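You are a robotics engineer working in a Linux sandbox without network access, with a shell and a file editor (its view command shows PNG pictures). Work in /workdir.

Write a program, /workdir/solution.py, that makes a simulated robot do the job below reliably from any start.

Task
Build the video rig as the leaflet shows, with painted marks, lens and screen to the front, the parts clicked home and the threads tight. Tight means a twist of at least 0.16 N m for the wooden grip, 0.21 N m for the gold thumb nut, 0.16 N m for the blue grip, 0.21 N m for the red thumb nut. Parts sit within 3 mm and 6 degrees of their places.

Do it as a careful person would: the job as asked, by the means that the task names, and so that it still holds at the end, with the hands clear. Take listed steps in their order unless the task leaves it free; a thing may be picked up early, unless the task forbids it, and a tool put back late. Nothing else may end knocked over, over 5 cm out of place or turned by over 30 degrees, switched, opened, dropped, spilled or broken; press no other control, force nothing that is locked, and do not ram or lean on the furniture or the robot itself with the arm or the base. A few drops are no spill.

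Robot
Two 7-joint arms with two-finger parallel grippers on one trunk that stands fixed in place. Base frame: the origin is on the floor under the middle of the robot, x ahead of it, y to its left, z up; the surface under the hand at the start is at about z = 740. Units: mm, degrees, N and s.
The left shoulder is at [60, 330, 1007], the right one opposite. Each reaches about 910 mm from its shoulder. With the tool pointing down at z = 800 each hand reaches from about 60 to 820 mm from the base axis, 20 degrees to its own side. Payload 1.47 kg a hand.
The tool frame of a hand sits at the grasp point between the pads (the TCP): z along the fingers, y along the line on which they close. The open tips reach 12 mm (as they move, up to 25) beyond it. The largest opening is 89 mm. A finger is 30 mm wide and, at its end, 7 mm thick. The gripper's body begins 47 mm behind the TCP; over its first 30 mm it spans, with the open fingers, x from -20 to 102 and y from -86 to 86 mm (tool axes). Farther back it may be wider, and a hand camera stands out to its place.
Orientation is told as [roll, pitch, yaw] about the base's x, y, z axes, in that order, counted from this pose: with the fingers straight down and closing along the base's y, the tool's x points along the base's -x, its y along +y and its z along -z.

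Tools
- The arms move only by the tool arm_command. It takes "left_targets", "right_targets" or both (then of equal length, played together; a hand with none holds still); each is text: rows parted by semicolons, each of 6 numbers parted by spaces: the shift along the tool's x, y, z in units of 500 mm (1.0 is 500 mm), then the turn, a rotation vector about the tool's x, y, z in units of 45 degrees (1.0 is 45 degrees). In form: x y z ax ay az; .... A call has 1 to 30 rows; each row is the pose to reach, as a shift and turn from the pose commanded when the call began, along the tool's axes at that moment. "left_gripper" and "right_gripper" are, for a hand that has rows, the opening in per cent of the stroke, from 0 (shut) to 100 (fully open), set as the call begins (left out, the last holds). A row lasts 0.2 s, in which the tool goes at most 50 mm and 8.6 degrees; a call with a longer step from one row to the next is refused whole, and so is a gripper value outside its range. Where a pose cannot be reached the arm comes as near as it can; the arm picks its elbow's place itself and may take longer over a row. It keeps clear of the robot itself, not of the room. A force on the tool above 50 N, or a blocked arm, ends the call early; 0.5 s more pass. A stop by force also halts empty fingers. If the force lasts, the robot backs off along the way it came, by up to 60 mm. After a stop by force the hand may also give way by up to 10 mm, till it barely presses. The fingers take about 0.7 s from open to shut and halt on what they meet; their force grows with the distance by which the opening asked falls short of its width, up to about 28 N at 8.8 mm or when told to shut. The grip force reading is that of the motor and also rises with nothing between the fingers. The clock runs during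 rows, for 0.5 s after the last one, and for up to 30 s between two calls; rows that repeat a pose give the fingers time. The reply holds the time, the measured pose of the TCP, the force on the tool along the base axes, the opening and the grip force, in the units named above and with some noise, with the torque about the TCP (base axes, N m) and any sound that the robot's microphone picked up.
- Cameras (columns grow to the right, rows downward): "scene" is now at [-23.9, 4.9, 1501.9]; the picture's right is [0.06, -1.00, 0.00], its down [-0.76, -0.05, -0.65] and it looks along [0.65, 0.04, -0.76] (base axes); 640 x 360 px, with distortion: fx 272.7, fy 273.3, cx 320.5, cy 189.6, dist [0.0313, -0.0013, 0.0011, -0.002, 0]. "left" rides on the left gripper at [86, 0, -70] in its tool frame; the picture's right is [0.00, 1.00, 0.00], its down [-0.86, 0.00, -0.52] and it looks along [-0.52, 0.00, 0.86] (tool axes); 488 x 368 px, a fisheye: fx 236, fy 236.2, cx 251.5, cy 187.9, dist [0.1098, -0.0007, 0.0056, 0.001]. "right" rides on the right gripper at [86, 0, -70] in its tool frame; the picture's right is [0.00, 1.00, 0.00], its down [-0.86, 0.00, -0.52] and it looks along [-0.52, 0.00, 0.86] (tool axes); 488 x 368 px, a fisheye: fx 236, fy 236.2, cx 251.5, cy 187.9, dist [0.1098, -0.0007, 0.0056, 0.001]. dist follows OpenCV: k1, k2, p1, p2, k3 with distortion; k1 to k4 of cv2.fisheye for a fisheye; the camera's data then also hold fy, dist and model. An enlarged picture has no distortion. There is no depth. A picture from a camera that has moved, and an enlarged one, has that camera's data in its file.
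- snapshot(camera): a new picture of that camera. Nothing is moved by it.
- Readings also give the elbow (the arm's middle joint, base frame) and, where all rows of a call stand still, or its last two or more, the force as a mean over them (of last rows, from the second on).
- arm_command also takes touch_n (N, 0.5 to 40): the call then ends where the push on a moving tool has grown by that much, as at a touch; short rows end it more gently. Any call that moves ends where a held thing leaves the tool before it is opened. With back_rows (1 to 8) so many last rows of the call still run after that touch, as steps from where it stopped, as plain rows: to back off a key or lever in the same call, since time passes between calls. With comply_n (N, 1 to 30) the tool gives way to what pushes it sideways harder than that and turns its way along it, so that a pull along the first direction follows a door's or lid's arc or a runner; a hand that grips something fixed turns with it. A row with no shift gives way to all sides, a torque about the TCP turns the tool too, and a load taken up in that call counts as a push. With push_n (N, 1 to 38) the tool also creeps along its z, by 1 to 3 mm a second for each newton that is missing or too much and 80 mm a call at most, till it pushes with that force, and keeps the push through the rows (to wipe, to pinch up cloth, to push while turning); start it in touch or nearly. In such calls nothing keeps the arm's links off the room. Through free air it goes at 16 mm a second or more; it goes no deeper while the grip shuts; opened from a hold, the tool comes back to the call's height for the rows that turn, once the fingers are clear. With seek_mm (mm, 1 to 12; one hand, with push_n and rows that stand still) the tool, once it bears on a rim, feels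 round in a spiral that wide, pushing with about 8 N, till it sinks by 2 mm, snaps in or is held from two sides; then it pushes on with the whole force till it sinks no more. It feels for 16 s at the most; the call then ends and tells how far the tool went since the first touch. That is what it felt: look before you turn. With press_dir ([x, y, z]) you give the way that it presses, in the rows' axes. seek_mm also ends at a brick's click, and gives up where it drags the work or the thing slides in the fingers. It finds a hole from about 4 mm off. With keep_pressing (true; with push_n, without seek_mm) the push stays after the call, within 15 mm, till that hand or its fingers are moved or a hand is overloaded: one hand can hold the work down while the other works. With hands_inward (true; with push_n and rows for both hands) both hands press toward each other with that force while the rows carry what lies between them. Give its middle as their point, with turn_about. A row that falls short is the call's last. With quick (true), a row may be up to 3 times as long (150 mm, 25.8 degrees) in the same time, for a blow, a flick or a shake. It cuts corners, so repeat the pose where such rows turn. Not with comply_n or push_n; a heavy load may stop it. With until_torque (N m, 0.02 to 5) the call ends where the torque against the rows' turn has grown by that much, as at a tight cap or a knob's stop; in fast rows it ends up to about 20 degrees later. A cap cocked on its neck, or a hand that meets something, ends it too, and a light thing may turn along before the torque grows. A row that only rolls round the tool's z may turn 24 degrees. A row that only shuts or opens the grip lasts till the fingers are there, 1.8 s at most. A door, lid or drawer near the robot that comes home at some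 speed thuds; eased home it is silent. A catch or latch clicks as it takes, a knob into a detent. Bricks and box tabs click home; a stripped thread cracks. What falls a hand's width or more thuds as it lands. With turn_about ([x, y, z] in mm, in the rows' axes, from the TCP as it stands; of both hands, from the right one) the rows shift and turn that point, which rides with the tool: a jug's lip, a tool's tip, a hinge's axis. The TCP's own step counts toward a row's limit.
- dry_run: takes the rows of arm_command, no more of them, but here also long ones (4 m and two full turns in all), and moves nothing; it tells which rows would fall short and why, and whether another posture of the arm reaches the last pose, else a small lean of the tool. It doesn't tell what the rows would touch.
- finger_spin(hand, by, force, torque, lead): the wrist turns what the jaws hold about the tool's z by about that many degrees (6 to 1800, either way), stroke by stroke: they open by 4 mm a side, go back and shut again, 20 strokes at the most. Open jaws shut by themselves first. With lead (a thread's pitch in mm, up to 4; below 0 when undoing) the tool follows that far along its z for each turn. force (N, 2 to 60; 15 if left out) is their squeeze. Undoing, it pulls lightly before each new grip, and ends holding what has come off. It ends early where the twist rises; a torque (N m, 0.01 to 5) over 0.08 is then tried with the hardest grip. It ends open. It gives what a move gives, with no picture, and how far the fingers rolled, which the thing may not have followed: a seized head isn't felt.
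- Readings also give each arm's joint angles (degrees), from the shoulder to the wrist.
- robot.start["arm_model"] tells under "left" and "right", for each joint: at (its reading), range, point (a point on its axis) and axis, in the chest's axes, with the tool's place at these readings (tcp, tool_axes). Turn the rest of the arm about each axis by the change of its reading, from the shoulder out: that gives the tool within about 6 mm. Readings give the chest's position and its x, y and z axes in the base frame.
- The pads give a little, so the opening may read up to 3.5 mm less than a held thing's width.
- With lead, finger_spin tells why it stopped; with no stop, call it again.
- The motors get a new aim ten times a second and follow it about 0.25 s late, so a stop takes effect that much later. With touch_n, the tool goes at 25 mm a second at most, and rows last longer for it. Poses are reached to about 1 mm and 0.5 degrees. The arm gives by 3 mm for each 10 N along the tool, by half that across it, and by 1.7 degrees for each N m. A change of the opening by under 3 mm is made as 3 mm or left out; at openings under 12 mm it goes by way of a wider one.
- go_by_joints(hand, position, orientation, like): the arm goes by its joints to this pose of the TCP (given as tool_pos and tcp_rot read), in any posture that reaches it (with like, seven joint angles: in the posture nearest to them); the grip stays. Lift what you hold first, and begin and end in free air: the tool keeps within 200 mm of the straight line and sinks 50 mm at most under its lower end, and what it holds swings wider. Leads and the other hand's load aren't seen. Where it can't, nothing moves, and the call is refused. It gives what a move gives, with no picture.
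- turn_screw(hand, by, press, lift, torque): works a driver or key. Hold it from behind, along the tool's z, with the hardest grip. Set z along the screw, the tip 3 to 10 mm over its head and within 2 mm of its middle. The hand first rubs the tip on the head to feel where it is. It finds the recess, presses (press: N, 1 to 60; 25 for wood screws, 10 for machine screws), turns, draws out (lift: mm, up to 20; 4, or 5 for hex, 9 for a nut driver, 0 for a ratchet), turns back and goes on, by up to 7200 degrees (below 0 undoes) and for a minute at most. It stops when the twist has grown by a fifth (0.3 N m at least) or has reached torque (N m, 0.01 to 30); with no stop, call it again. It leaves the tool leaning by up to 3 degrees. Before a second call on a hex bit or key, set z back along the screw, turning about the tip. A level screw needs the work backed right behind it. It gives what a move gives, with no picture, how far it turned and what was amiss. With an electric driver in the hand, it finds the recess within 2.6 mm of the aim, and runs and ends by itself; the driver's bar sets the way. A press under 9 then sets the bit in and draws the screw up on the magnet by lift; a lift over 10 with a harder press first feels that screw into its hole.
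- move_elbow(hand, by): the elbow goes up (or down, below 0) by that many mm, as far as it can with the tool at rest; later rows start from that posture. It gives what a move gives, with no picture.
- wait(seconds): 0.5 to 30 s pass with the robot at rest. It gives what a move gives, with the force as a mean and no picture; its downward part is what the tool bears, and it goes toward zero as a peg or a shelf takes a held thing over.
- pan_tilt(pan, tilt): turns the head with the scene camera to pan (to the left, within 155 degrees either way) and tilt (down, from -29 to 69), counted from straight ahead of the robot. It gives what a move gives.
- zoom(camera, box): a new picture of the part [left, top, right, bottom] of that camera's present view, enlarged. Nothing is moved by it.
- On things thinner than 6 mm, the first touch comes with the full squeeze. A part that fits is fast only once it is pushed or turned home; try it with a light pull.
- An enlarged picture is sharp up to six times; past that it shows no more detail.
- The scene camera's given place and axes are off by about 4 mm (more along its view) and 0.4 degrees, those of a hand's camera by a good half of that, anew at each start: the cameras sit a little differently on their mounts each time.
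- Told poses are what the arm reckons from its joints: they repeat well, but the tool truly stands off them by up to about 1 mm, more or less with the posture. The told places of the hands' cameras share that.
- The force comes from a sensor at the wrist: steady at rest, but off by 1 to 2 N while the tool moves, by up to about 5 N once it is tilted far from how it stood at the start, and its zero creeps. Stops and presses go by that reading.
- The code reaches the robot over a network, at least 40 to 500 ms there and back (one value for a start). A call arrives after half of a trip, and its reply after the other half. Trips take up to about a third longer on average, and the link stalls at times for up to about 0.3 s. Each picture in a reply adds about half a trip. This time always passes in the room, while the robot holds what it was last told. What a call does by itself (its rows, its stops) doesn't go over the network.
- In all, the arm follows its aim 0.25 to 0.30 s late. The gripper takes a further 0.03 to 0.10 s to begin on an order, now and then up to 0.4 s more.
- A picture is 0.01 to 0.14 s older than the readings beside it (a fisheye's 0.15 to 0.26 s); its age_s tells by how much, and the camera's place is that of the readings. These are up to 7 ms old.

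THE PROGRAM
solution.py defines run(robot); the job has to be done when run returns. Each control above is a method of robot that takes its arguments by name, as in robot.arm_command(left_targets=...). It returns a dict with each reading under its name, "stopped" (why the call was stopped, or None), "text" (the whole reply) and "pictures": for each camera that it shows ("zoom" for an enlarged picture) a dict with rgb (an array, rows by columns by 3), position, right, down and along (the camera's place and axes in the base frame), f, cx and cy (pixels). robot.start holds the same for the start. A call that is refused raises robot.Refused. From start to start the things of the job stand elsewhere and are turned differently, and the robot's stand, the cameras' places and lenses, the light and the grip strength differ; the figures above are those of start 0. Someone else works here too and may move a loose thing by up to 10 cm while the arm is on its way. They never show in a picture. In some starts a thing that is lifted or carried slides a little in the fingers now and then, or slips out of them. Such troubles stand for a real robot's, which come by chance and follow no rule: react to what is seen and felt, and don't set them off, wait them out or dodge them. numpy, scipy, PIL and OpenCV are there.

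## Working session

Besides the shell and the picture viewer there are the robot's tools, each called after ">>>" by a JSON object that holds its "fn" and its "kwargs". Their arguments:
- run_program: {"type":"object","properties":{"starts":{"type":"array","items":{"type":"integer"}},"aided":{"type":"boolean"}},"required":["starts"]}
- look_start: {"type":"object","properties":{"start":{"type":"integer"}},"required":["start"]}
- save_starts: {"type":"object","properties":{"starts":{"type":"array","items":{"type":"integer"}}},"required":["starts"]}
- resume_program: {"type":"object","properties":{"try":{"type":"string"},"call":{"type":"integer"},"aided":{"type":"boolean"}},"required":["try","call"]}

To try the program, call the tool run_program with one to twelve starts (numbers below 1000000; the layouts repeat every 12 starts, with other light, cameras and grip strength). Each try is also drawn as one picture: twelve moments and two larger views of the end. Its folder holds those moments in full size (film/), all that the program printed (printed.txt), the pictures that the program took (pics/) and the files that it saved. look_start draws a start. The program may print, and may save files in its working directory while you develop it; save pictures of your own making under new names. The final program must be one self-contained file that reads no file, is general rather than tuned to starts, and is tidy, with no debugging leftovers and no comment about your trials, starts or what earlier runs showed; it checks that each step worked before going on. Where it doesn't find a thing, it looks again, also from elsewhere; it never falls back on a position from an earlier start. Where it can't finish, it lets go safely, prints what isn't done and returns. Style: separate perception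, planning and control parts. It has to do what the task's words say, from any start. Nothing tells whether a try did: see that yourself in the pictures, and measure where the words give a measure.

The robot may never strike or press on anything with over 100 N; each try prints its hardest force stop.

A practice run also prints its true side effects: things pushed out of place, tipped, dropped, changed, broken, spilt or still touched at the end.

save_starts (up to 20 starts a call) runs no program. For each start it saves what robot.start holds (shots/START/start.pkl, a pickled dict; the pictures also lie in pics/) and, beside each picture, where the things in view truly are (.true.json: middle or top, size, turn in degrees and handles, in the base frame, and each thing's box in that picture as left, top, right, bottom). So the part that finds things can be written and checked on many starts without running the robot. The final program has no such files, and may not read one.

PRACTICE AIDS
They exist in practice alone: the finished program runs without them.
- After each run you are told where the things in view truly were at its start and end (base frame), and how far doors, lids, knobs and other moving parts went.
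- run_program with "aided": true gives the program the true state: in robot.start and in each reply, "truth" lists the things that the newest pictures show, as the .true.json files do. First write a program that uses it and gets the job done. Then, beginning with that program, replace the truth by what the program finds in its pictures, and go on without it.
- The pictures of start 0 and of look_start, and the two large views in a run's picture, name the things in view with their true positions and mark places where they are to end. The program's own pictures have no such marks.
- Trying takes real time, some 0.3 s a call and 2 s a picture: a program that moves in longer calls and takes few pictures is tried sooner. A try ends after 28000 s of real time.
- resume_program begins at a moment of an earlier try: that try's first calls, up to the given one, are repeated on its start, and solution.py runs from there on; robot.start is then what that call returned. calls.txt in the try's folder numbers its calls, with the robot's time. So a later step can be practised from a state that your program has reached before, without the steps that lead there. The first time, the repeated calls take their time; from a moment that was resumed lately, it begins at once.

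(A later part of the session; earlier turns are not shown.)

```bash
cd /workdir && cat src/f_planning.py
```

```text
# ======================================================================================================
# Planning: what is known, and how much room there is
# ======================================================================================================

@dataclass
class Scene:
    ground: Ground
    rig: dict                   # the things built in so far, by part; the base plate comes first
    loose: dict                 # the parts that lie about, as far as their places are known
    fixtures: list
    clutter: np.ndarray         # points on stands and unknown things
    site: np.ndarray            # the base plate's pose for the build
    lost: dict = field(default_factory=dict)    # the parts that have gone astray, as they were last known

    def things(self, *but):
        return [t for t in [*self.rig.values(), *self.loose.values(), *self.fixtures] if t.part not in but]

    def seat(self, part):
        return self.rig[PARTS[part.parent]].pose @ pose(part.seat)

    def move_rig(self, T):
        """Takes the base plate to the place and heading of this pose, and what is on it with it."""
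        plate = self.rig[PLATE].pose
        motion = pose((*T[:2, 3], plate[2, 3]), rot(rotvec(T[:3, :3]) * Z)) @ np.linalg.inv(plate)
        for thing in self.rig.values():
            thing.pose = motion @ thing.pose

    def floor(self, level):
        """The ground with the rig on it, as far as that is under this level."""
        points = np.vstack([thing.skin for thing in self.rig.values()])
        return Relief(self.ground, points[points[:, 2] < max(level, self.site[2, 3] + 20)])

    def obstacles(self, *but):
        return Obstacles(self.ground, [self.clutter] + [thing.skin for thing in self.things(*but)])

    def ahead(self, part=None):
        """The scene as it will be when it is this part's turn, or at the end."""
        later = Scene(self.ground, {t.part: Thing(t.part, t.pose) for t in self.rig.values()}, dict(self.loose),
                      self.fixtures, self.clutter, self.site)
        later.move_rig(self.site)
        for earlier in itertools.takewhile(lambda other: other is not part, KIT):
            later.rig.setdefault(earlier, Thing(earlier, later.seat(earlier)))
            later.loose.pop(earlier, None)
        return later


@lru_cache(None)
def swept_boxes(width, spread):
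    """Middles and half sizes of the boxes that the hand fills while it opens this much from this width."""
    narrow, wide = hand_boxes(width), hand_boxes(min(width + spread, STROKE))
    low, high = np.minimum(narrow[:, 0], wide[:, 0]), np.maximum(narrow[:, 1], wide[:, 1])
    extra = np.where(np.arange(len(low)) < 2, 0.0, np.where(np.arange(len(low)) < 7, 1.5, 5.0))[:, None]
    return ((low + high) / 2).astype(np.float32), ((high - low) / 2 + extra).astype(np.float32)


def box_gaps(local, middles, halves):
    """The least distance, axis by axis, from points in the tool's frame to the hand's mirrored boxes."""
    x, y, z = local.T[:, :, None]
    return np.maximum(np.maximum(np.abs(x - middles[:, 0]) - halves[:, 0], np.abs(np.abs(y) - middles[:, 1]) - halves[:, 1]),
                      np.abs(z - middles[:, 2]) - halves[:, 2]).min(initial=99.0)


class Obstacles:
    """The ground, and points on everything that stands on it."""

    def __init__(self, ground, clouds):
        points = np.vstack(clouds)
        keys = np.floor(points / 2.5).astype(np.int64) @ [1 << 40, 1 << 20, 1]
        self.ground, self.points = ground, points[np.unique(keys, return_index=True)[1]].astype(np.float32)

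    def near(self, place, radius=420.0):
        other = copy.copy(self)
        other.points = self.points[np.linalg.norm(self.points[:, :2] - place[:2], axis=1) < radius]
        return other

    def headroom(self, tool, width, spread):
        """How far the hand is above the ground."""
        middles, halves = swept_boxes(width, spread)
        points = corners(np.stack([middles - halves, middles + halves], 1)).reshape(-1, 3)
        points = apply(tool, np.vstack([points, points * [1, -1, 1]]))
        return (points[:, 2] - self.ground.height(points)).min()

    def room(self, hand, tool, width, spread=0.0):
        """How far the hand and the forearm are from the things (up to 25 mm)."""
        local = (self.points - tool[:3, 3].astype(np.float32)) @ tool[:3, :3].astype(np.float32)
        local = local[(local[:, 2] < 50) & (np.abs(local[:, 1]) < 115) & (np.abs(local[:, 0] - 27) < 115)]
        room = min(25.0, box_gaps(local, *swept_boxes(width, spread)))
        wrist = posture(hand, tool)[2]
        high = self.points[self.points[:, 2] > wrist[2] - 90] - wrist
        along = unit(shoulder(hand) + 150 * Z - wrist)
        aside = high - np.outer(np.maximum(high @ along, 0), along)
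        return min(room, np.linalg.norm(aside, axis=1).min(initial=99.0) - 62)

    def room_for(self, part, T):
        """How far the box round a part is from the things."""
        shape = part.shape
        local = apply(inv(T), self.near(T[:3, 3], 2 * shape.radius + 60).points)
        return (np.abs(local - shape.middle) - (shape.high - shape.low) / 2).max(1).min(initial=99.0)


# ======================================================================================================
# Planning: paths
# ======================================================================================================

def line(A, B, step=40.0, turn=7.5):
    """Poses on the straight way from A (left out) to B."""
    distance, degrees = gap(A, B)
    count = int(max(1, np.ceil(distance / step), np.ceil(degrees / turn)))
    return between(A, B, np.arange(1, count + 1) / count)


def backed(T, by):
    return T @ pose(-by * Z)


def swing(hand, A, B):
    """The same, turning the way round that the wrist can go; None if the arm cannot follow."""
    tilts = [np.cross(-Z, T[:3, 2]) for T in (A, B)]
    tilts = [unit(tilt) * lean(T) for tilt, T in zip(tilts, (A, B))]
    first, last = (rotvec(rot(-tilt) @ T[:3, :3] @ DOWN)[2] for tilt, T in zip(tilts, (A, B)))
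    for yaw in sorted(last - first + np.array([-360, 0, 360]), key=abs)[:2]:
        count = int(max(gap(A, B)[0] / 40, (abs(yaw) + np.linalg.norm(tilts[1] - tilts[0])) / 8)) + 1
        share = np.arange(1, count + 1)[:, None] / count
        poses = pose(A[:3, 3] + share * (B[:3, 3] - A[:3, 3]),
                     rot(tilts[0] + share * (tilts[1] - tilts[0])) @ rot((first + share * yaw) * Z) @ DOWN)
        rolls = posture(hand, np.vstack([A[None], poses]))[1]
        if reaches(hand, poses, 0, 180).all() and np.abs(np.diff(rolls)).max() < 90:
            return poses
    return None


def raised(hand, T, level):
    """The pose at this height, drawn toward the shoulder as far as the arm's length demands."""
    T = shifted(T, max(0.0, level - T[2, 3]) * Z)
    for _ in range(4):
        T = shifted(T, unit((shoulder(hand) - T[:3, 3]) * [1, 1, 0]) * max(0.0, 6 - posture(hand, T)[0]))
    return T


def route(hand, start, end, obstacles, opening, load=None):
    """The lowest clear way up, across and down, as tool poses; load is a thing in the tool's frame."""
    def room(T):
        free = min(obstacles.room(hand, T, opening), obstacles.headroom(T, opening, 0.0))
        if load is None:
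            return free
        held = T @ load.pose
        return min(free, obstacles.room_for(load.part, held), obstacles.ground.clearance(load.part, held) + 5)

    least = [min(room(T), 4.0) - 1.5 for T in (start, end)]
    for level in np.arange(min(start[2, 3], end[2, 3]), max(1180, start[2, 3] + 1, end[2, 3] + 1), 20):
        up, over = raised(hand, start, level), raised(hand, end, level)
        across = swing(hand, up, over)
        if across is None or any(room(T) < 16 for T in [*across[::-1], up]):
            continue
        halfway = [between(A, B, [0.5])[0] for A, B in zip([up, *across], across)]
        rise, drop = line(start, up, 15), line(over, end, 15)
        if all(room(T) > margin for poses, margin in ((halfway, 14), (rise, least[0]), (drop, least[1])) for T in poses):
            rise = [*line(start, up), up] if gap(start, up)[0] > 1 else []
            drop = [over, *line(over, end, 30)] if gap(over, end)[0] > 1 else []
            return np.array([*rise, *across, *drop])
    raise Trouble("there is no clear way for the hand")


def viewpoints(hand, target, distance, obstacles, elevations=(50, 65, 80, 89)):
    """Tool poses from which the hand's camera sees a point from this far, past the fingers."""
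    azimuth, elevation, spin = np.array(list(itertools.product(range(0, 360, 20), elevations, range(0, 360, 30)))).T
    R = rot(np.outer(azimuth, Z)) @ rot(np.outer(elevation - 90, Y)) @ DOWN @ rot(np.outer(spin, Z))
    tools = pose(target - distance * R[:, :, 2], R @ rot(-12 * X)) @ inv(HAND_CAMERA)
    nearby = obstacles.near(target, distance + 350)
    return np.array([T for T in tools[reaches(hand, tools, 25, 140) & (lean(tools) < 45)]
                     if nearby.headroom(T, STROKE, 0.0) > 22 and nearby.room(hand, T, STROKE) > 22]).reshape(-1, 4, 4)


def varied(tools, count):
    """A few of the poses that differ as much as they can."""
    chosen = [tools[np.argmin(lean(tools))]] if len(tools) else []
    while 0 < len(chosen) < min(count, len(tools)):
        chosen.append(tools[np.argmax(np.min([gap(tools, T)[1] + angle(tools[:, :3, 2], T[:3, 2]) for T in chosen], 0))])
    return chosen


# ======================================================================================================
# Planning: grasps and regrasps
# ======================================================================================================

GRASP = np.dtype([("pose", float, (4, 4)), ("width", float), ("cost", float), ("centre", float, 3), ("twist", float)])
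STANDOFF, LIFT, HOVER = 60.0, 28.0, 8.0
REGRASP_COST = 2.5


def pinches(part):
    """Pairs of opposite faces with room for a finger on each: the axis, the width, and points midway between them."""
    shape = part.shape
    for axis in (0, 2) if part.turns >= 4 else (0, 1, 2):
        closing, counts = np.eye(3)[axis], (shape.high - shape.low) // 3
        scales = [[0.0] if i == axis else shape.middle[i] + 1.5 * np.arange(-counts[i], counts[i] + 1) for i in range(3)]
        cells = np.array(list(itertools.product(*scales)))
        faces = {1: [], -1: []}
        for outward, found in faces.items():
            levels = {round((outward * v[:, axis]).max(), 2) for v, _ in shape.pieces[:shape.solids]}
            for level in sorted(a * outward for a in levels if not any(0 < b - a < 0.7 for b in levels)):
                filled = [shape.distance(cells + (level + step * outward) * closing) < 0 for step in (-0.4, 0.5, 4, 8, 12)]
                if (axis, level) not in part.tender:
                    found.append((level, filled[0] & ~np.any(filled[1:], 0)))
        for (low, near), (high, far) in itertools.product(faces[-1], faces[1]):
            if 1.5 < high - low < 80 and np.sum(near & far) > 24:
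                yield closing, round(float(high - low), 1), cells[near & far] + (low + high) / 2 * closing


def grasps_from(part, R, width, cells):
    """Firm grasps on a pair of faces with the tool turned so: for each depth the best and the outermost ones."""
    mass, weight = part.bulk
    local, skin = cells @ R, (part.shape.skin @ R).astype(np.float32)
    middles, halves = swept_boxes(width + 1, 6.0)
    sides = part.shape.middle @ R[:, 0] + np.clip(part.shape.radius / 7, 4, 7) * np.arange(-9, 10)
    for depth in (6, 9, 13, 19, 28):
        found = []
        for side in sides:
            band = local[np.abs(local[:, 0] - side) < 14]
            tip = band[:, 2].min(initial=np.inf) + depth
            contact = band[band[:, 2] < tip - 1]
            if len(contact) < 12 or tip > band[:, 2].max() + 4:
                continue
            centre, twist = contact.mean(0), 36 * np.sqrt(contact.var(0).sum())
            strain = weight * np.linalg.norm((centre - mass @ R)[::2]) / twist
            cost = 3 * strain + 110 / twist + 1.5 / (tip - centre[2]) + 6 / len(contact) + ((centre[0] - side) / 12) ** 2
            origin = np.float32([side, centre[1], tip - fingertip(width)])
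            if strain < 0.5 and cost < 2.6 and box_gaps(skin - origin, middles, halves + np.float32([2, 0, 2])) > 0:
                found.append((pose(R @ origin, R), width, cost, R @ centre, twist))
        if found:
            costs = np.array([grasp[2] for grasp in found])
            good = np.nonzero(costs < costs.min() + 0.6)[0]
            yield from (found[i] for i in sorted({good[0], costs.argmin(), good[-1]}))


@lru_cache(None)
def grasps_of(part):
    """Records of: the tool's pose in the part's frame, the width, a cost, the contact's middle, the twist that it bears."""
    found = []
    for (closing, width, cells), turn in itertools.product(pinches(part), range(0, 360, 15)):
        ahead = rot(turn * closing) @ np.roll(closing, 1)
        found += grasps_from(part, np.c_[np.cross(closing, ahead), closing, ahead], width, cells)
    found += [(T @ pose(R=rot(180 * Z)), *rest) for T, *rest in found]
    return np.array(found, GRASP).view(np.recarray)


def hold_costs(part, T, grasps, floor, rise=LIFT, easy_lean=45.0):
    """For each spin of a part in this pose, each hand and each grasp: what the posture costs; inf if it is impossible."""
    poses = T @ part.spins
    costs = np.full((len(poses), 2, len(grasps)), np.inf, np.float32)
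    spin, index = np.nonzero(poses[:, 2, :3] @ grasps.pose[:, :3, 2].T < -0.48)
    tools = poses[spin] @ grasps.pose[index]
    keep = tools[:, 2, 3] + fingertip(grasps.width[index]) * tools[:, 2, 2] - 15 * np.abs(tools[:, 2, 0]) > floor
    spin, index, tools = spin[keep], index[keep], tools[keep]
    for h, hand in enumerate(HANDS):
        slack, roll, _ = posture(hand, tools)
        cost = grasps.cost[index] / 2 + (lean(tools) / easy_lean) ** 2.5 + 4 / np.maximum(slack, 4) + 0.4 * (roll / 150) ** 4
        usable = reaches(hand, tools) & reaches(hand, shifted(tools, rise * Z), 4)
        costs[spin, h, index] = np.where(usable, cost, np.inf)
    return costs


def table_cost(obstacles, hand, tool, width, spread):
    """What the lack of room costs at a pose for picking up or putting down."""
    if obstacles.headroom(tool, width, spread) < 1.2 or not reaches(hand, backed(tool, STANDOFF), 2, 158):
        return np.inf
    room = min(obstacles.room(hand, tool, width, spread), obstacles.room(hand, backed(tool, 25), width, spread))
    return 2 / room if room > 1 else np.inf


def release_spread(width):
    return max(6.0, 12.5 - width)


def letting_go(obstacles, hand, tool, width, part, margin):
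    """The cost, and the height over its seat, at which the hand had best let go of a part that is safely in."""
    options = []
    for rise in (0, 2, 5, 9, 14, 20):
        if rise <= max(0, part.entry - 12):
            room = obstacles.room(hand, shifted(tool, rise * Z), width, release_spread(width))
            if room > margin:
                options.append((rise / 8 + 2 / max(room, 0.3), rise))
            if room > 5:
                break
    return min(options, default=(np.inf, None))


def seat_cost(obstacles, hand, tool, grasp, part):
    return letting_go(obstacles, hand, tool, grasp.width, part, 1.2)[0] + np.linalg.norm(grasp.centre[:2]) / 60


def seat_costs(part, seat, grasps):
    """Like hold_costs, for putting the part into its seat; a thread needs the tool on its axis, with room to turn."""
    costs = hold_costs(part, seat, grasps, 0.0, part.entry + HOVER + 12, 28.0)
    if part.joint == "thread":
        along_axis = (lean(grasps.pose) < 1) & (np.linalg.norm(grasps.pose[:, :2, 3], axis=1) < 1) & (grasps.width > 26)
        for h, hand in enumerate(HANDS):
            roll = posture(hand, (seat @ part.spins)[:, None] @ grasps.pose)[1]
            costs[:, h][~along_axis | (np.abs(roll - 105) > 20)] = np.inf
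    return costs


def in_the_way(points, scene, bar_too, margin=0.0):
    """Which points lie where the base plate slides or the hands work round the rig."""
    x, y, _ = np.moveaxis(apply(inv(scene.site), points), -1, 0)
    y = np.abs(y) - margin
    return (x > -140 - margin) & (y < 128) | bar_too & (np.abs(x - STUD_X) < 62 + margin) & (y < 215)


def rests(part, scene, wanted, faces=None):
    """Poses in which a part could be put down on free, even ground, clear of the rig, near the wanted places."""
    ground, shape = scene.ground, part.shape
    faces = faces or [down for down, topple in part.faces if topple > 10 or part.turns == ROUND]
    taken = cKDTree(scene.obstacles(part).points[::3, :2])
    grid = np.array(list(itertools.product(range(320, 740, 15), range(-540, 600, 15), [0.0])))
    half = min(np.sort(shape.high - shape.low)[1] / 2 + 6, 45)
    free = taken.query(grid[:, :2], distance_upper_bound=120)[0].clip(0, 120)
    usable = (free > half + 16) & (np.abs(ground.inside_mat(grid)) > half) & ~in_the_way(grid, scene, True, half)
    yaws = [np.arange(0, 360 / part.turns if abs(down[2]) > 0.99 else 360, 30) for down in faces]
    R = np.vstack([rot(np.outer(yaw, Z)) @ rot(aligning(down, -Z)) for yaw, down in zip(yaws, faces)])
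    found = {}
    for place in wanted:
        remoteness = np.linalg.norm(grid[:, :2] - place[:2], axis=1) - 3 * free
        for spot in np.nonzero(usable)[0][np.argsort(remoteness[usable])][:400:3]:
            poses = ground.settled(part, pose(grid[spot] - R @ shape.middle, R))
            points = apply(poses, feet(part))
            inside = ground.inside_mat(points)
            good = ((inside.min(1) > 4) | (inside.max(1) < -4)) & (points[..., 0].min(1) > 285)
            good &= ~in_the_way(points, scene, True).any(1)
            good[good] = np.isinf(taken.query(points[good][..., :2], distance_upper_bound=20)[0]).all(1)
            if good.any():
                found[spot] = poses[good]
                break
    return [T for poses in found.values() for T in poses]


@dataclass
class Transfer:
    """One grasp, and the poses of the part from which and to which it leads."""
    hand: str
    grasp: np.record
    spread: float
    source: np.ndarray
    target: np.ndarray
    final: bool
    cost: float


def cheapest_chain(costs, least_stops):
    """From costs by site, hand and grasp (site 0 is the start, 1 the seat, the others are stops on the table):
    the site, hand and grasp at each picking up and putting down, and the sum."""
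    onward, values = [costs[1]], []
    for _ in range(3 if len(costs) > 2 else 0):
        values.append((costs[2:] + onward[-1]).min((1, 2)))
        onward.append((costs[2:] + values[-1][:, None, None]).min(0) + REGRASP_COST)
    totals = [(costs[0] + cost).min() if stops >= least_stops else np.inf for stops, cost in enumerate(onward)]
    chain, site = [], 0
    for stops in range(np.argmin(totals), -1, -1) if np.isfinite(min(totals)) else ():
        hold = np.unravel_index(np.argmin(costs[site] + onward[stops]), costs[1].shape)
        chain.append((site, *hold))
        site = 2 + np.argmin(costs[(slice(2, None), *hold)] + values[stops - 1]) if stops else 1
        chain.append((site, *hold))
    return chain, min(totals)


class Regrasps:
    """Plans a part's way to its seat, with stops on the table if need be; room is checked only where it matters."""

    def __init__(self, thing, scene, shunned=(), spread=11.0):
        self.part, self.scene, self.shunned, self.spread = thing.part, scene, shunned, spread
        self.grasps, later = grasps_of(self.part), scene.ahead(self.part)
        self.sites = [thing.pose, later.seat(self.part)]
        self.costs = [hold_costs(self.part, thing.pose, self.grasps, scene.ground.level),
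                      seat_costs(self.part, self.sites[1], self.grasps)]
        self.obstacles, self.at_seat = scene.obstacles(self.part), later.obstacles(self.part)
        self.checked = set()

    def check(self, site, spin, h, index):
        """Adds the cost of the room there, for this grasp and for those that differ from it only by a shift."""
        part, grasps, hand = self.part, self.grasps, HANDS[h]
        obstacles = (self.at_seat if site == 1 else self.obstacles).near(self.sites[site][:3, 3], 330)
        alike = (grasps.width == grasps.width[index]) & (gap(grasps.pose, grasps.pose[index])[1] < 1)
        for i in np.nonzero(alike & np.isfinite(self.costs[site][spin, h]))[0]:
            tool = self.sites[site] @ part.spins[spin] @ grasps.pose[i]
            cost = (seat_cost(obstacles, hand, tool, grasps[i], part) if site == 1
                    else table_cost(obstacles, hand, tool, grasps.width[i], self.spread))
            failures = sum(other == hand and np.less(gap(tool, T), (10, 20)).all() for other, T in self.shunned)
            self.costs[site][spin, h, i] += cost + 2 * failures
            self.checked.add((site, spin, h, i))

    def search(self, least_stops):
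        least = np.array([cost.min(0) for cost in self.costs])
        for _ in range(300):
            chain, total = cheapest_chain(least, least_stops)
            holds = [(site, self.costs[site][:, h, index].argmin(), h, index) for site, h, index in chain]
            if self.checked.issuperset(holds):
                break
            for hold in holds:
                if hold not in self.checked:
                    self.check(*hold)
                    least[hold[0]] = self.costs[hold[0]].min(0)
        if not holds or not self.checked.issuperset(holds[:2]):
            return None
        source, target = (self.sites[site] @ self.part.spins[spin] for site, spin, _, _ in holds[:2])
        return Transfer(HANDS[holds[0][2]], self.grasps[holds[0][3]], self.spread, source, target, len(holds) == 2, total)

    def first_transfer(self, aside=False):
        """The next transfer, or None. With aside, the part is first put down somewhere else."""
        best = None if aside else self.search(0)
        part, ground, here = self.part, self.scene.ground, self.sites[0][:3, 3]
        near = [here, 410 * X, 470 * X + np.sign(here[1]) * 280 * Y]
        wide = [np.array([x, y]) for x in (370, 560) for y in (-420, -250, 250, 420)]
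        for places, good_enough in (near, REGRASP_COST + 2 + self.costs[1].min()), (wide, 14):
            if best and best.cost < good_enough or np.isinf(self.costs[0]).all():
                break
            for T in rests(part, self.scene, places):
                self.sites.append(T)
                self.costs.append(hold_costs(part, T, self.grasps, ground.height(T[:3, 3])))
            best = self.search(int(aside)) or best
        return best


def neighbours(thing, scene):
    """The loose things close to this one: first those whose removal frees the most grasps."""
    part, tree = thing.part, cKDTree(thing.skin[:, :2])
    grasps = grasps_of(part)
    holds = np.argwhere(np.isfinite(hold_costs(part, thing.pose, grasps, scene.ground.level)))
    rated = []
    for other in scene.loose.values():
        distance = tree.query(other.skin[::5, :2])[0].min()
        if other is not thing and distance < 80 and len(holds):
            alone = Obstacles(scene.ground, [other.skin])
            rooms = [alone.room(HANDS[h], thing.pose @ part.spins[spin] @ grasps.pose[i], grasps.width[i], 11.0)
                     for spin, h, i in thinned(holds, 60)]
            rated.append((np.mean(np.less(rooms, 1.5)) - distance / 1000, other))
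    return [other for share, other in sorted(rated, key=lambda pair: -pair[0]) if share > 0]


def rest_cost(grip, T, obstacles):
    """What it costs to put a held part down in this pose."""
    tool = T @ inv(grip.load.pose)
    if not (reaches(grip.hand, tool, 8, 157) and reaches(grip.hand, shifted(tool, 15 * Z), 2, 157)):
        return np.inf
    return (lean(tool) / 45) ** 2 + table_cost(obstacles, grip.hand, tool, grip.grasp.width, 11.0)


def fits_there(grip, T, scene):
    return np.isfinite(rest_cost(grip, T, scene.obstacles()))


def easiest_rest(grip, held, scene):
    """Where to put down a held part that cannot go where it was meant to; at worst, it is set down as it hangs."""
    part, obstacles = held.part, scene.obstacles()
    for faces in None, [-held.pose[2, :3]]:
        places = rests(part, scene, (held.middle, shoulder(grip.hand) * [7, 0.6, 0]), faces)
        poses = [T @ spin for T in places for spin in part.spins[::max(1, part.turns // 8)]]
        poses.sort(key=lambda T: gap(T, held.pose)[0] / 4 + gap(T, held.pose)[1] + 2 * lean(T @ inv(grip.load.pose)))
        for T in poses:
            if np.isfinite(rest_cost(grip, T, obstacles)):
                return T
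    raise Trouble("there is no place to put it down")


def plan_press(thing, obstacles, hands):
    """The hand and the tool's pose in which shut fingertips touch a part's top where it is pressed home."""
    point, own, options = apply(thing.pose, thing.part.press), Obstacles(obstacles.ground, [thing.skin]), []
    for hand, yaw, tilt, aside in itertools.product(hands, range(0, 360, 15), (0, 10, -10, 20, -20), (0, 5, -5, 10, -10)):
        R = thing.pose[:3, :3] @ rot(yaw * Z) @ DOWN @ rot(tilt * X)
        tool = pose(point - R @ [aside, 6.5 * np.sign(-R[2, 1]) * bool(tilt), fingertip(0)], R)
        slack, roll, _ = posture(hand, shifted(tool, 12 * Z))
        if reaches(hand, shifted(tool, 12 * Z), 8):
            cost = (2 * np.sin(np.radians(yaw)) ** 2 + (tilt / 15) ** 2 + (aside / 8) ** 2 + 6 / slack + 0.4 * (roll / 150) ** 4
                    + 0.8 * hands.index(hand))
            options.append((cost, hand, tool))
    obstacles = obstacles.near(point, 300)
    for _, hand, tool in sorted(options, key=lambda option: option[0]):
        if obstacles.room(hand, tool, 0.0) > 1.5 and own.room(hand, shifted(tool, 3 * Z), 0.0) > 1.5:
            return hand, tool
    raise Trouble("there is no room to press it home")


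def pushing_pose(hand):
    """The tool's pose, in the base plate's frame, in which shut fingers lie against the plate's front edge."""
    R = rot(-8 * Y) @ rot(180 * Z) @ DOWN
    return pose((PLATE.shape.low[0], 100 * SIDE[hand], 7) - R @ [15, 0, fingertip(0)], R)
```

```bash
cd /workdir && cat src/g_control.py
```

```text
# ======================================================================================================
# Control
# ======================================================================================================

class Slipped(Trouble):
    """The hand has lost what it held."""


class OutOfReach(Trouble):
    """The arm cannot follow a path in its present posture."""


class Arms:
    """The robot's readings and its moves."""

    def __init__(self, robot):
        self.robot, self.readings = robot, robot.start
        self.clicks, self.pressing = 0, 0.0

    def call(self, name, **arguments):
        """Runs a control of the robot, and returns why it stopped early, if it did."""
        try:
            reply = getattr(self.robot, name)(**arguments)
        except self.robot.Refused as refusal:
            raise Trouble(str(refusal)) from refusal
        self.readings = {**self.readings, **reply}
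        self.clicks += bool(re.search(r"heard:.*(snap|click)", reply["text"]))
        return reply["stopped"]

    def tool(self, hand):
        turn = Rotation.from_euler("xyz", self.readings[f"{hand}_tcp_rot"], degrees=True).as_matrix()
        return pose(self.readings[f"{hand}_tool_pos"], turn @ DOWN)

    def opening(self, hand):
        return float(np.clip(self.readings[f"{hand}_gripper_width"], 0, STROKE))

    def bodies(self, camera):
        """The convex bodies of the robot that may stand in this camera's way."""
        found, cube = [], corners(np.array([[(-55.0,) * 3, (55.0,) * 3]]))[0]
        for hand in HANDS:
            tool, boxes = self.tool(hand), hand_boxes(self.opening(hand))
            if hand == camera:
                boxes = finger_boxes(self.opening(hand))
                boxes[:, 0, 2] = np.maximum(boxes[:, 0, 2], -85)
            elif camera == "scene":
                joints = [shoulder(hand), self.readings[f"{hand}_elbow"], posture(hand, tool)[2], apply(tool, -250 * Z)]
                found += [np.vstack([a + cube, b + cube]) for a, b in zip(joints, joints[1:])]
            else:
                continue
            found += list(apply(tool, np.vstack([corners(boxes), corners(boxes) * [1, -1, 1]])))
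        return found

    @staticmethod
    def rows(steps):
        """The text of the rows; steps holds, by hand, the poses to pass in the frame of the tool as it stands."""
        tables = {hand: np.c_[poses[:, :3, 3] / 500, rotvec(poses[:, :3, :3]) / 45] for hand, poses in steps.items()}
        return {f"{hand}_targets": ";".join(" ".join(f"{value:.6f}" for value in row) for row in table)
                for hand, table in tables.items()}

    def command(self, steps, opening=None, **options):
        if opening is not None:
            options.update({f"{hand}_gripper": float(np.clip(100 * opening / STROKE, 0, 100)) for hand in steps})
        return self.call("arm_command", **self.rows(steps), **options)

    def follow(self, hand, poses, opening=None, rehearse=False, **options):
        """Passes through the poses; returns why it stopped early, if it did."""
        start = self.tool(hand)
        while len(poses):
            steps = inv(start) @ poses[:30]
            steps = steps[np.maximum.accumulate(gap(steps, np.eye(4))[1]) < 168]
            if rehearse:
                misses = re.findall(r"short by ([\d.]+) mm and ([\d.]+)", self.robot.dry_run(**self.rows({hand: steps}))["text"])
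                if np.greater(np.array(misses, float).reshape(-1, 2), (6, 2.5)).any():
                    raise OutOfReach("the arm cannot go that way")
            stopped = self.command({hand: steps}, opening, **options)
            if stopped:
                return stopped
            start, poses, opening = poses[len(steps) - 1], poses[len(steps):], None
        return None

    def move(self, hand, T, step=30.0, **options):
        return self.follow(hand, line(self.tool(hand), T, step), **options)

    def stay(self, hand, rows=2, opening=None, **options):
        return self.command({hand: np.tile(np.eye(4), (rows, 1, 1))}, opening, **options)

    def push(self, hand, force, rows=6):
        """Presses straight down with this force, giving way to the sides."""
        self.pressing = force
        self.stay(hand, rows, push_n=force, comply_n=1, press_dir=(-self.tool(hand)[2, :3]).tolist())

    def press(self, hand, forces, floor):
        """Presses harder and harder, till there is a click or the tool has sunk to this level."""
        clicks = self.clicks
        for force in forces:
            if self.clicks == clicks and self.tool(hand)[2, 3] > floor:
                self.push(hand, force, 8)

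    def ease_off(self, hand):
        """Takes the push away in steps; the bent arm would skid if it straightened at once."""
        while self.pressing > 1:
            self.push(hand, 0.42 * self.pressing if self.pressing > 4.5 else 1)

    def go_by_joints(self, hand, T):
        """Takes up a pose in free air with the elbow up and the wrist unwound."""
        away = T[:3, 3] - shoulder(hand)
        like = [-SIDE[hand] * np.degrees(np.arctan2(away[1], away[0])), 10, 0, 100, 0, 70, SIDE[hand] * posture(hand, T)[1]]
        turn = Rotation.from_matrix(T[:3, :3] @ DOWN).as_euler("xyz", degrees=True)
        self.call("go_by_joints", hand=hand, position=T[:3, 3].tolist(), orientation=turn.tolist(), like=np.array(like).tolist())


class Eyes:
    """Takes enlarged pictures of places in the room."""

    def __init__(self, arms):
        self.arms = arms
        self.lenses = dict(arms.robot.start["pictures"])
        self.mounts = {camera: np.eye(4) for camera in ("scene",) + HANDS}

    def face_table(self):
        self.arms.call("pan_tilt", pan=0, tilt=50)
        self.lenses["scene"] = self.arms.robot.snapshot(camera="scene")["pictures"]["scene"]

    def bounds(self, camera, points):
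        """The corners of the box that points take up in a camera's plain picture."""
        lens = self.lenses[camera]
        if camera == "scene":
            local = (points - lens["position"]) @ np.c_[lens["right"], lens["down"], lens["along"]]
            flat = local[:, :2] / local[:, 2:]
        else:
            local = apply(inv(self.arms.tool(camera) @ HAND_CAMERA), points)
            flat = unit(local[:, :2]) * np.radians(np.minimum(angle(local, Z), 42))[:, None]
        pixels = flat * (1 + lens["dist"][0] * np.sum(flat ** 2, 1, keepdims=True)) * lens["f"] + [lens["cx"], lens["cy"]]
        return pixels.min(0), pixels.max(0)

    def picture(self, camera, low, high):
        size = np.array(self.lenses[camera]["rgb"].shape[1::-1])
        half = np.clip((high - low) / 2, size / 12 if camera == "scene" else 50, size / 2)
        middle = np.clip((low + high) / 2, half, size - half)
        shot = self.arms.robot.zoom(camera=camera, box=np.r_[middle - half, middle + half].round().astype(int).tolist())
        return Picture(shot["pictures"]["zoom"], camera, self.mounts[camera], self.arms.bodies(camera))

    def close_up(self, camera, place, radius):
        return self.picture(camera, *self.bounds(camera, place + radius * sphere(40)))

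    def tiles(self, camera, region, levels, columns, rows):
        """Pictures that together cover a region of the table."""
        low, high = self.bounds(camera, np.array(list(itertools.product(*region, levels)), float))
        low, high = np.maximum(low, 0), np.minimum(high, self.lenses[camera]["rgb"].shape[1::-1])
        size = (high - low) / [columns, rows]
        return [self.picture(camera, low + size * cell - 2, low + size * cell + size + 2)
                for cell in itertools.product(range(columns), range(rows))]


def parked(hand):
    return upright_tool((300, 620 * SIDE[hand], 1060), 180 + 50 * SIDE[hand])


@dataclass
class Grip:
    """A part in a hand; its pose is in the tool's frame."""
    hand: str
    load: Thing
    grasp: np.record


class Hands:
    """Moves the hands about the scene, one at a time, and takes and leaves things."""

    def __init__(self, arms, scene):
        self.arms, self.scene = arms, scene
        self.grip = None

    def held(self):
        return Thing(self.grip.load.part, self.arms.tool(self.grip.hand) @ self.grip.load.pose)

    def check_grip(self):
        """Raises Slipped if the fingers have closed on nothing; the part is then lost."""
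        if self.grip and self.arms.opening(self.grip.hand) < max(self.grip.grasp.width - 6, 0.3 * self.grip.grasp.width):
            self.scene.lost[self.grip.load.part] = self.held()
            self.grip = None
            raise Slipped("it slipped out of the fingers")

    def is_parked(self, hand):
        return gap(self.arms.tool(hand), parked(hand))[0] < 20

    def park(self, hand):
        if not self.is_parked(hand):
            try:
                self.go(hand, parked(hand))
            except OutOfReach:
                self.unwind(hand)

    def unwind(self, hand):
        """Parks the hand by way of its joints, high above everything, which gives the arm its plain posture back."""
        if not self.is_parked(hand):
            self.arms.move(hand, raised(hand, self.arms.tool(hand), 1120), 40)
        self.arms.go_by_joints(hand, parked(hand))
        self.check_grip()

    def go(self, hand, T, opening=None):
        """Goes to a pose over the things that are in the way."""
        arms = self.arms
        load = self.grip.load if self.grip and self.grip.hand == hand else None
        path = route(hand, arms.tool(hand), T, self.scene.obstacles(), max(arms.opening(hand), opening or 0), load)
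        stopped = arms.follow(hand, np.array([*path, T]), opening, rehearse=True)
        self.check_grip()
        if stopped:
            raise Trouble(f"the hand was stopped: {stopped}")
        if np.greater(gap(arms.tool(hand), T), (12, 5)).any():
            raise OutOfReach("the hand did not get there")

    def travel(self, hand, T, opening=None):
        """The same once the other hand is out of the way, and if need be in another posture."""
        self.park(OTHER[hand])
        try:
            self.go(hand, T, opening)
        except OutOfReach:
            self.unwind(hand)
            self.go(hand, T, opening)

    def withdraw(self, hand, by=45.0):
        """Draws the hand back along its fingers."""
        self.arms.move(hand, raised(hand, backed(self.arms.tool(hand), by), 0), 15)

    def grasp(self, hand, thing, grasp):
        """From in front of a thing: reaches in and shuts the fingers on it."""
        arms, tool = self.arms, thing.pose @ grasp.pose
        arms.move(hand, backed(tool, STANDOFF - 22))
        arms.move(hand, backed(tool, 1), 5, touch_n=4)
        if gap(arms.tool(hand), tool)[0] > 4.5:
            raise Trouble("the fingers met something on their way in")
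        if gap(arms.tool(hand), tool)[0] > 0.9:
            arms.move(hand, tool)
        arms.stay(hand, 1, grasp.width - 10)
        if not -4.5 < arms.opening(hand) - grasp.width < 2.5 or arms.opening(hand) < 0.3 * grasp.width:
            arms.stay(hand, 1, arms.opening(hand) + 14)
            raise Trouble("the fingers did not find it as thick as it is")
        local = inv(arms.tool(hand)) @ thing.pose
        squared = turned(local, aligning(local[:3, :3] @ grasp.pose[:3, 1], Y), apply(local, grasp.centre))
        self.grip = Grip(hand, Thing(thing.part, shifted(squared, -apply(squared, grasp.centre)[1] * Y)), grasp)
        del self.scene.loose[thing.part]

    def take(self, hand, thing, grasp):
        self.grasp(hand, thing, grasp)
        if not self.lift(LIFT):
            self.let_go()
            raise Trouble("it is caught on something")

    def lift(self, by):
        """Raises the held part; tells whether it came along freely."""
        arms, hand = self.arms, self.grip.hand
        arms.ease_off(hand)
        stopped = arms.move(hand, raised(hand, shifted(arms.tool(hand), by * Z), 0), 7, touch_n=5 + 2 * self.grip.load.part.bulk[1])
        self.check_grip()
        return not stopped

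    def let_go(self, spread=None):
        """Opens the fingers and takes down where the part was left."""
        thing, (hand, width) = self.held(), (self.grip.hand, self.grip.grasp.width)
        self.arms.stay(hand, 1, width + (spread or release_spread(width)))
        self.scene.loose[thing.part], self.grip = thing, None
        return thing

    def set_down(self, T):
        """From above: lowers the held part onto the ground in this pose, lets go and withdraws."""
        arms, hand = self.arms, self.grip.hand
        tool = T @ inv(self.grip.load.pose)
        arms.move(hand, shifted(tool, 4 * Z), 6, touch_n=4) or arms.move(hand, shifted(tool, -5 * Z), 1.2, touch_n=2.5)
        self.check_grip()
        thing = self.let_go(11.0)
        thing.pose = self.scene.ground.settled(thing.part, thing.pose)
        self.withdraw(hand, STANDOFF)

    def height(self, seat):
        return self.held().pose[2, 3] - seat[2, 3]

    def engage(self, seat, deepest):
        """From above its seat: lowers the held part into the mouth, trying beside it if it lands on the rim."""
        arms, hand, part = self.arms, self.grip.hand, self.grip.load.part
        tool, clicks = seat @ inv(self.grip.load.pose), arms.clicks
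        inside = part.entry - (2 if part.entry - part.travel < SHALLOW else 4)
        for offset in SEARCH:
            aim = shifted(tool, seat[:3, :2] @ offset)
            arms.move(hand, shifted(aim, (part.entry + 4) * Z), 8)
            arms.move(hand, shifted(aim, max(part.entry - 7, deepest) * Z), 1.5, touch_n=3)
            arms.press(hand, (4, 9, 15) if part.entry < SHALLOW else (4,), tool[2, 3] + inside - 1)
            self.check_grip()
            if arms.clicks > clicks or self.height(seat) < inside or not self.lift(4):
                return
        raise Trouble("it does not go in")

    def insert(self, seat, rise):
        """Puts the held part in, down to this height over its seat; all the way down, it is pushed till it clicks."""
        arms, hand, part = self.arms, self.grip.hand, self.grip.load.part
        deepest, clicks = max(rise, part.travel), arms.clicks
        self.engage(seat, deepest)
        for _ in range(4):
            if self.height(seat) > deepest + 1.5 and part.entry >= SHALLOW and arms.clicks == clicks:
                arms.ease_off(hand)
                if arms.move(hand, shifted(arms.tool(hand), (deepest - self.height(seat)) * Z), 3, touch_n=4):
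                    arms.push(hand, 5)
                    if self.height(seat) < deepest + 7:
                        break
        if rise == 0 and arms.clicks == clicks:
            centred = part.joint == "click" and np.linalg.norm(self.grip.grasp.centre[:2] - part.press[:2]) < 12
            forces = [force for force in ((5, 10, 15, 20, 25) if centred else (4,)) if force > arms.pressing]
            arms.press(hand, forces, arms.tool(hand)[2, 3] - self.height(seat) - 2.5)
        arms.ease_off(hand)
        self.check_grip()
        return arms.clicks > clicks

    def press_home(self, hand, tool, forces):
        """From above: presses with shut fingertips, harder and harder; tells whether the part clicked."""
        arms, clicks = self.arms, self.arms.clicks
        arms.move(hand, shifted(tool, -2 * Z), 1.5, touch_n=3)
        arms.press(hand, forces, tool[2, 3] - 5)
        arms.ease_off(hand)
        arms.move(hand, raised(hand, shifted(arms.tool(hand), 45 * Z), 0), 12)
        return arms.clicks > clicks

    def screw_on(self, torque):
        """Starts the held part on its thread under a light push, then spins it till it is tight."""
        arms, hand = self.arms, self.grip.hand
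        arms.push(hand, 6)
        arms.command({hand: pose(R=rot(np.outer(np.arange(1, 13) * 13.5, Z)))}, push_n=6, comply_n=1)
        arms.ease_off(hand)
        for _ in range(4):
            if arms.call("finger_spin", hand=hand, by=900, force=20, torque=torque, lead=THREAD_PITCH):
                break
        tight = "torque asked for" in arms.readings["text"]
        self.let_go(8.0)
        return tight

    def push_plate(self, goal):
        """From in front of its edge: slides the base plate to this pose with both hands."""
        arms, plate = self.arms, self.scene.rig[PLATE].pose
        for hand in HANDS:
            arms.move(hand, shifted(plate @ pushing_pose(hand), 4 * plate[:3, 0]), 2, touch_n=2)
        stations = line(plate, goal, 6, 1) @ inv(plate)
        for chunk in np.array_split(stations, len(stations) // 31 + 1):
            tools = {hand: arms.tool(hand) for hand in HANDS}
            motions = chunk @ plate @ inv(self.scene.rig[PLATE].pose)
            arms.command({hand: inv(tool) @ motions @ tool for hand, tool in tools.items()}, touch_n=35)
            middle = np.mean([arms.tool(hand)[:3, 3] - tool[:3, 3] for hand, tool in tools.items()], 0)
            self.scene.move_rig(shifted(pose(self.scene.rig[PLATE].pose[:3, 3], (chunk[-1] @ plate)[:3, :3]), middle))
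        arms.command({hand: inv(arms.tool(hand)) @ shifted(arms.tool(hand), -12 * goal[:3, 0])[None] for hand in HANDS})


SHALLOW = 9.0               # in joints less deep than this, the catch begins right at the mouth
THREAD_PITCH = 1.27
SEARCH = [np.zeros(2)] + [radius * np.array([np.cos(a), np.sin(a)])
                          for radius, count in ((1.0, 4), (1.9, 6)) for a in np.arange(count) * 2 * np.pi / count]
```

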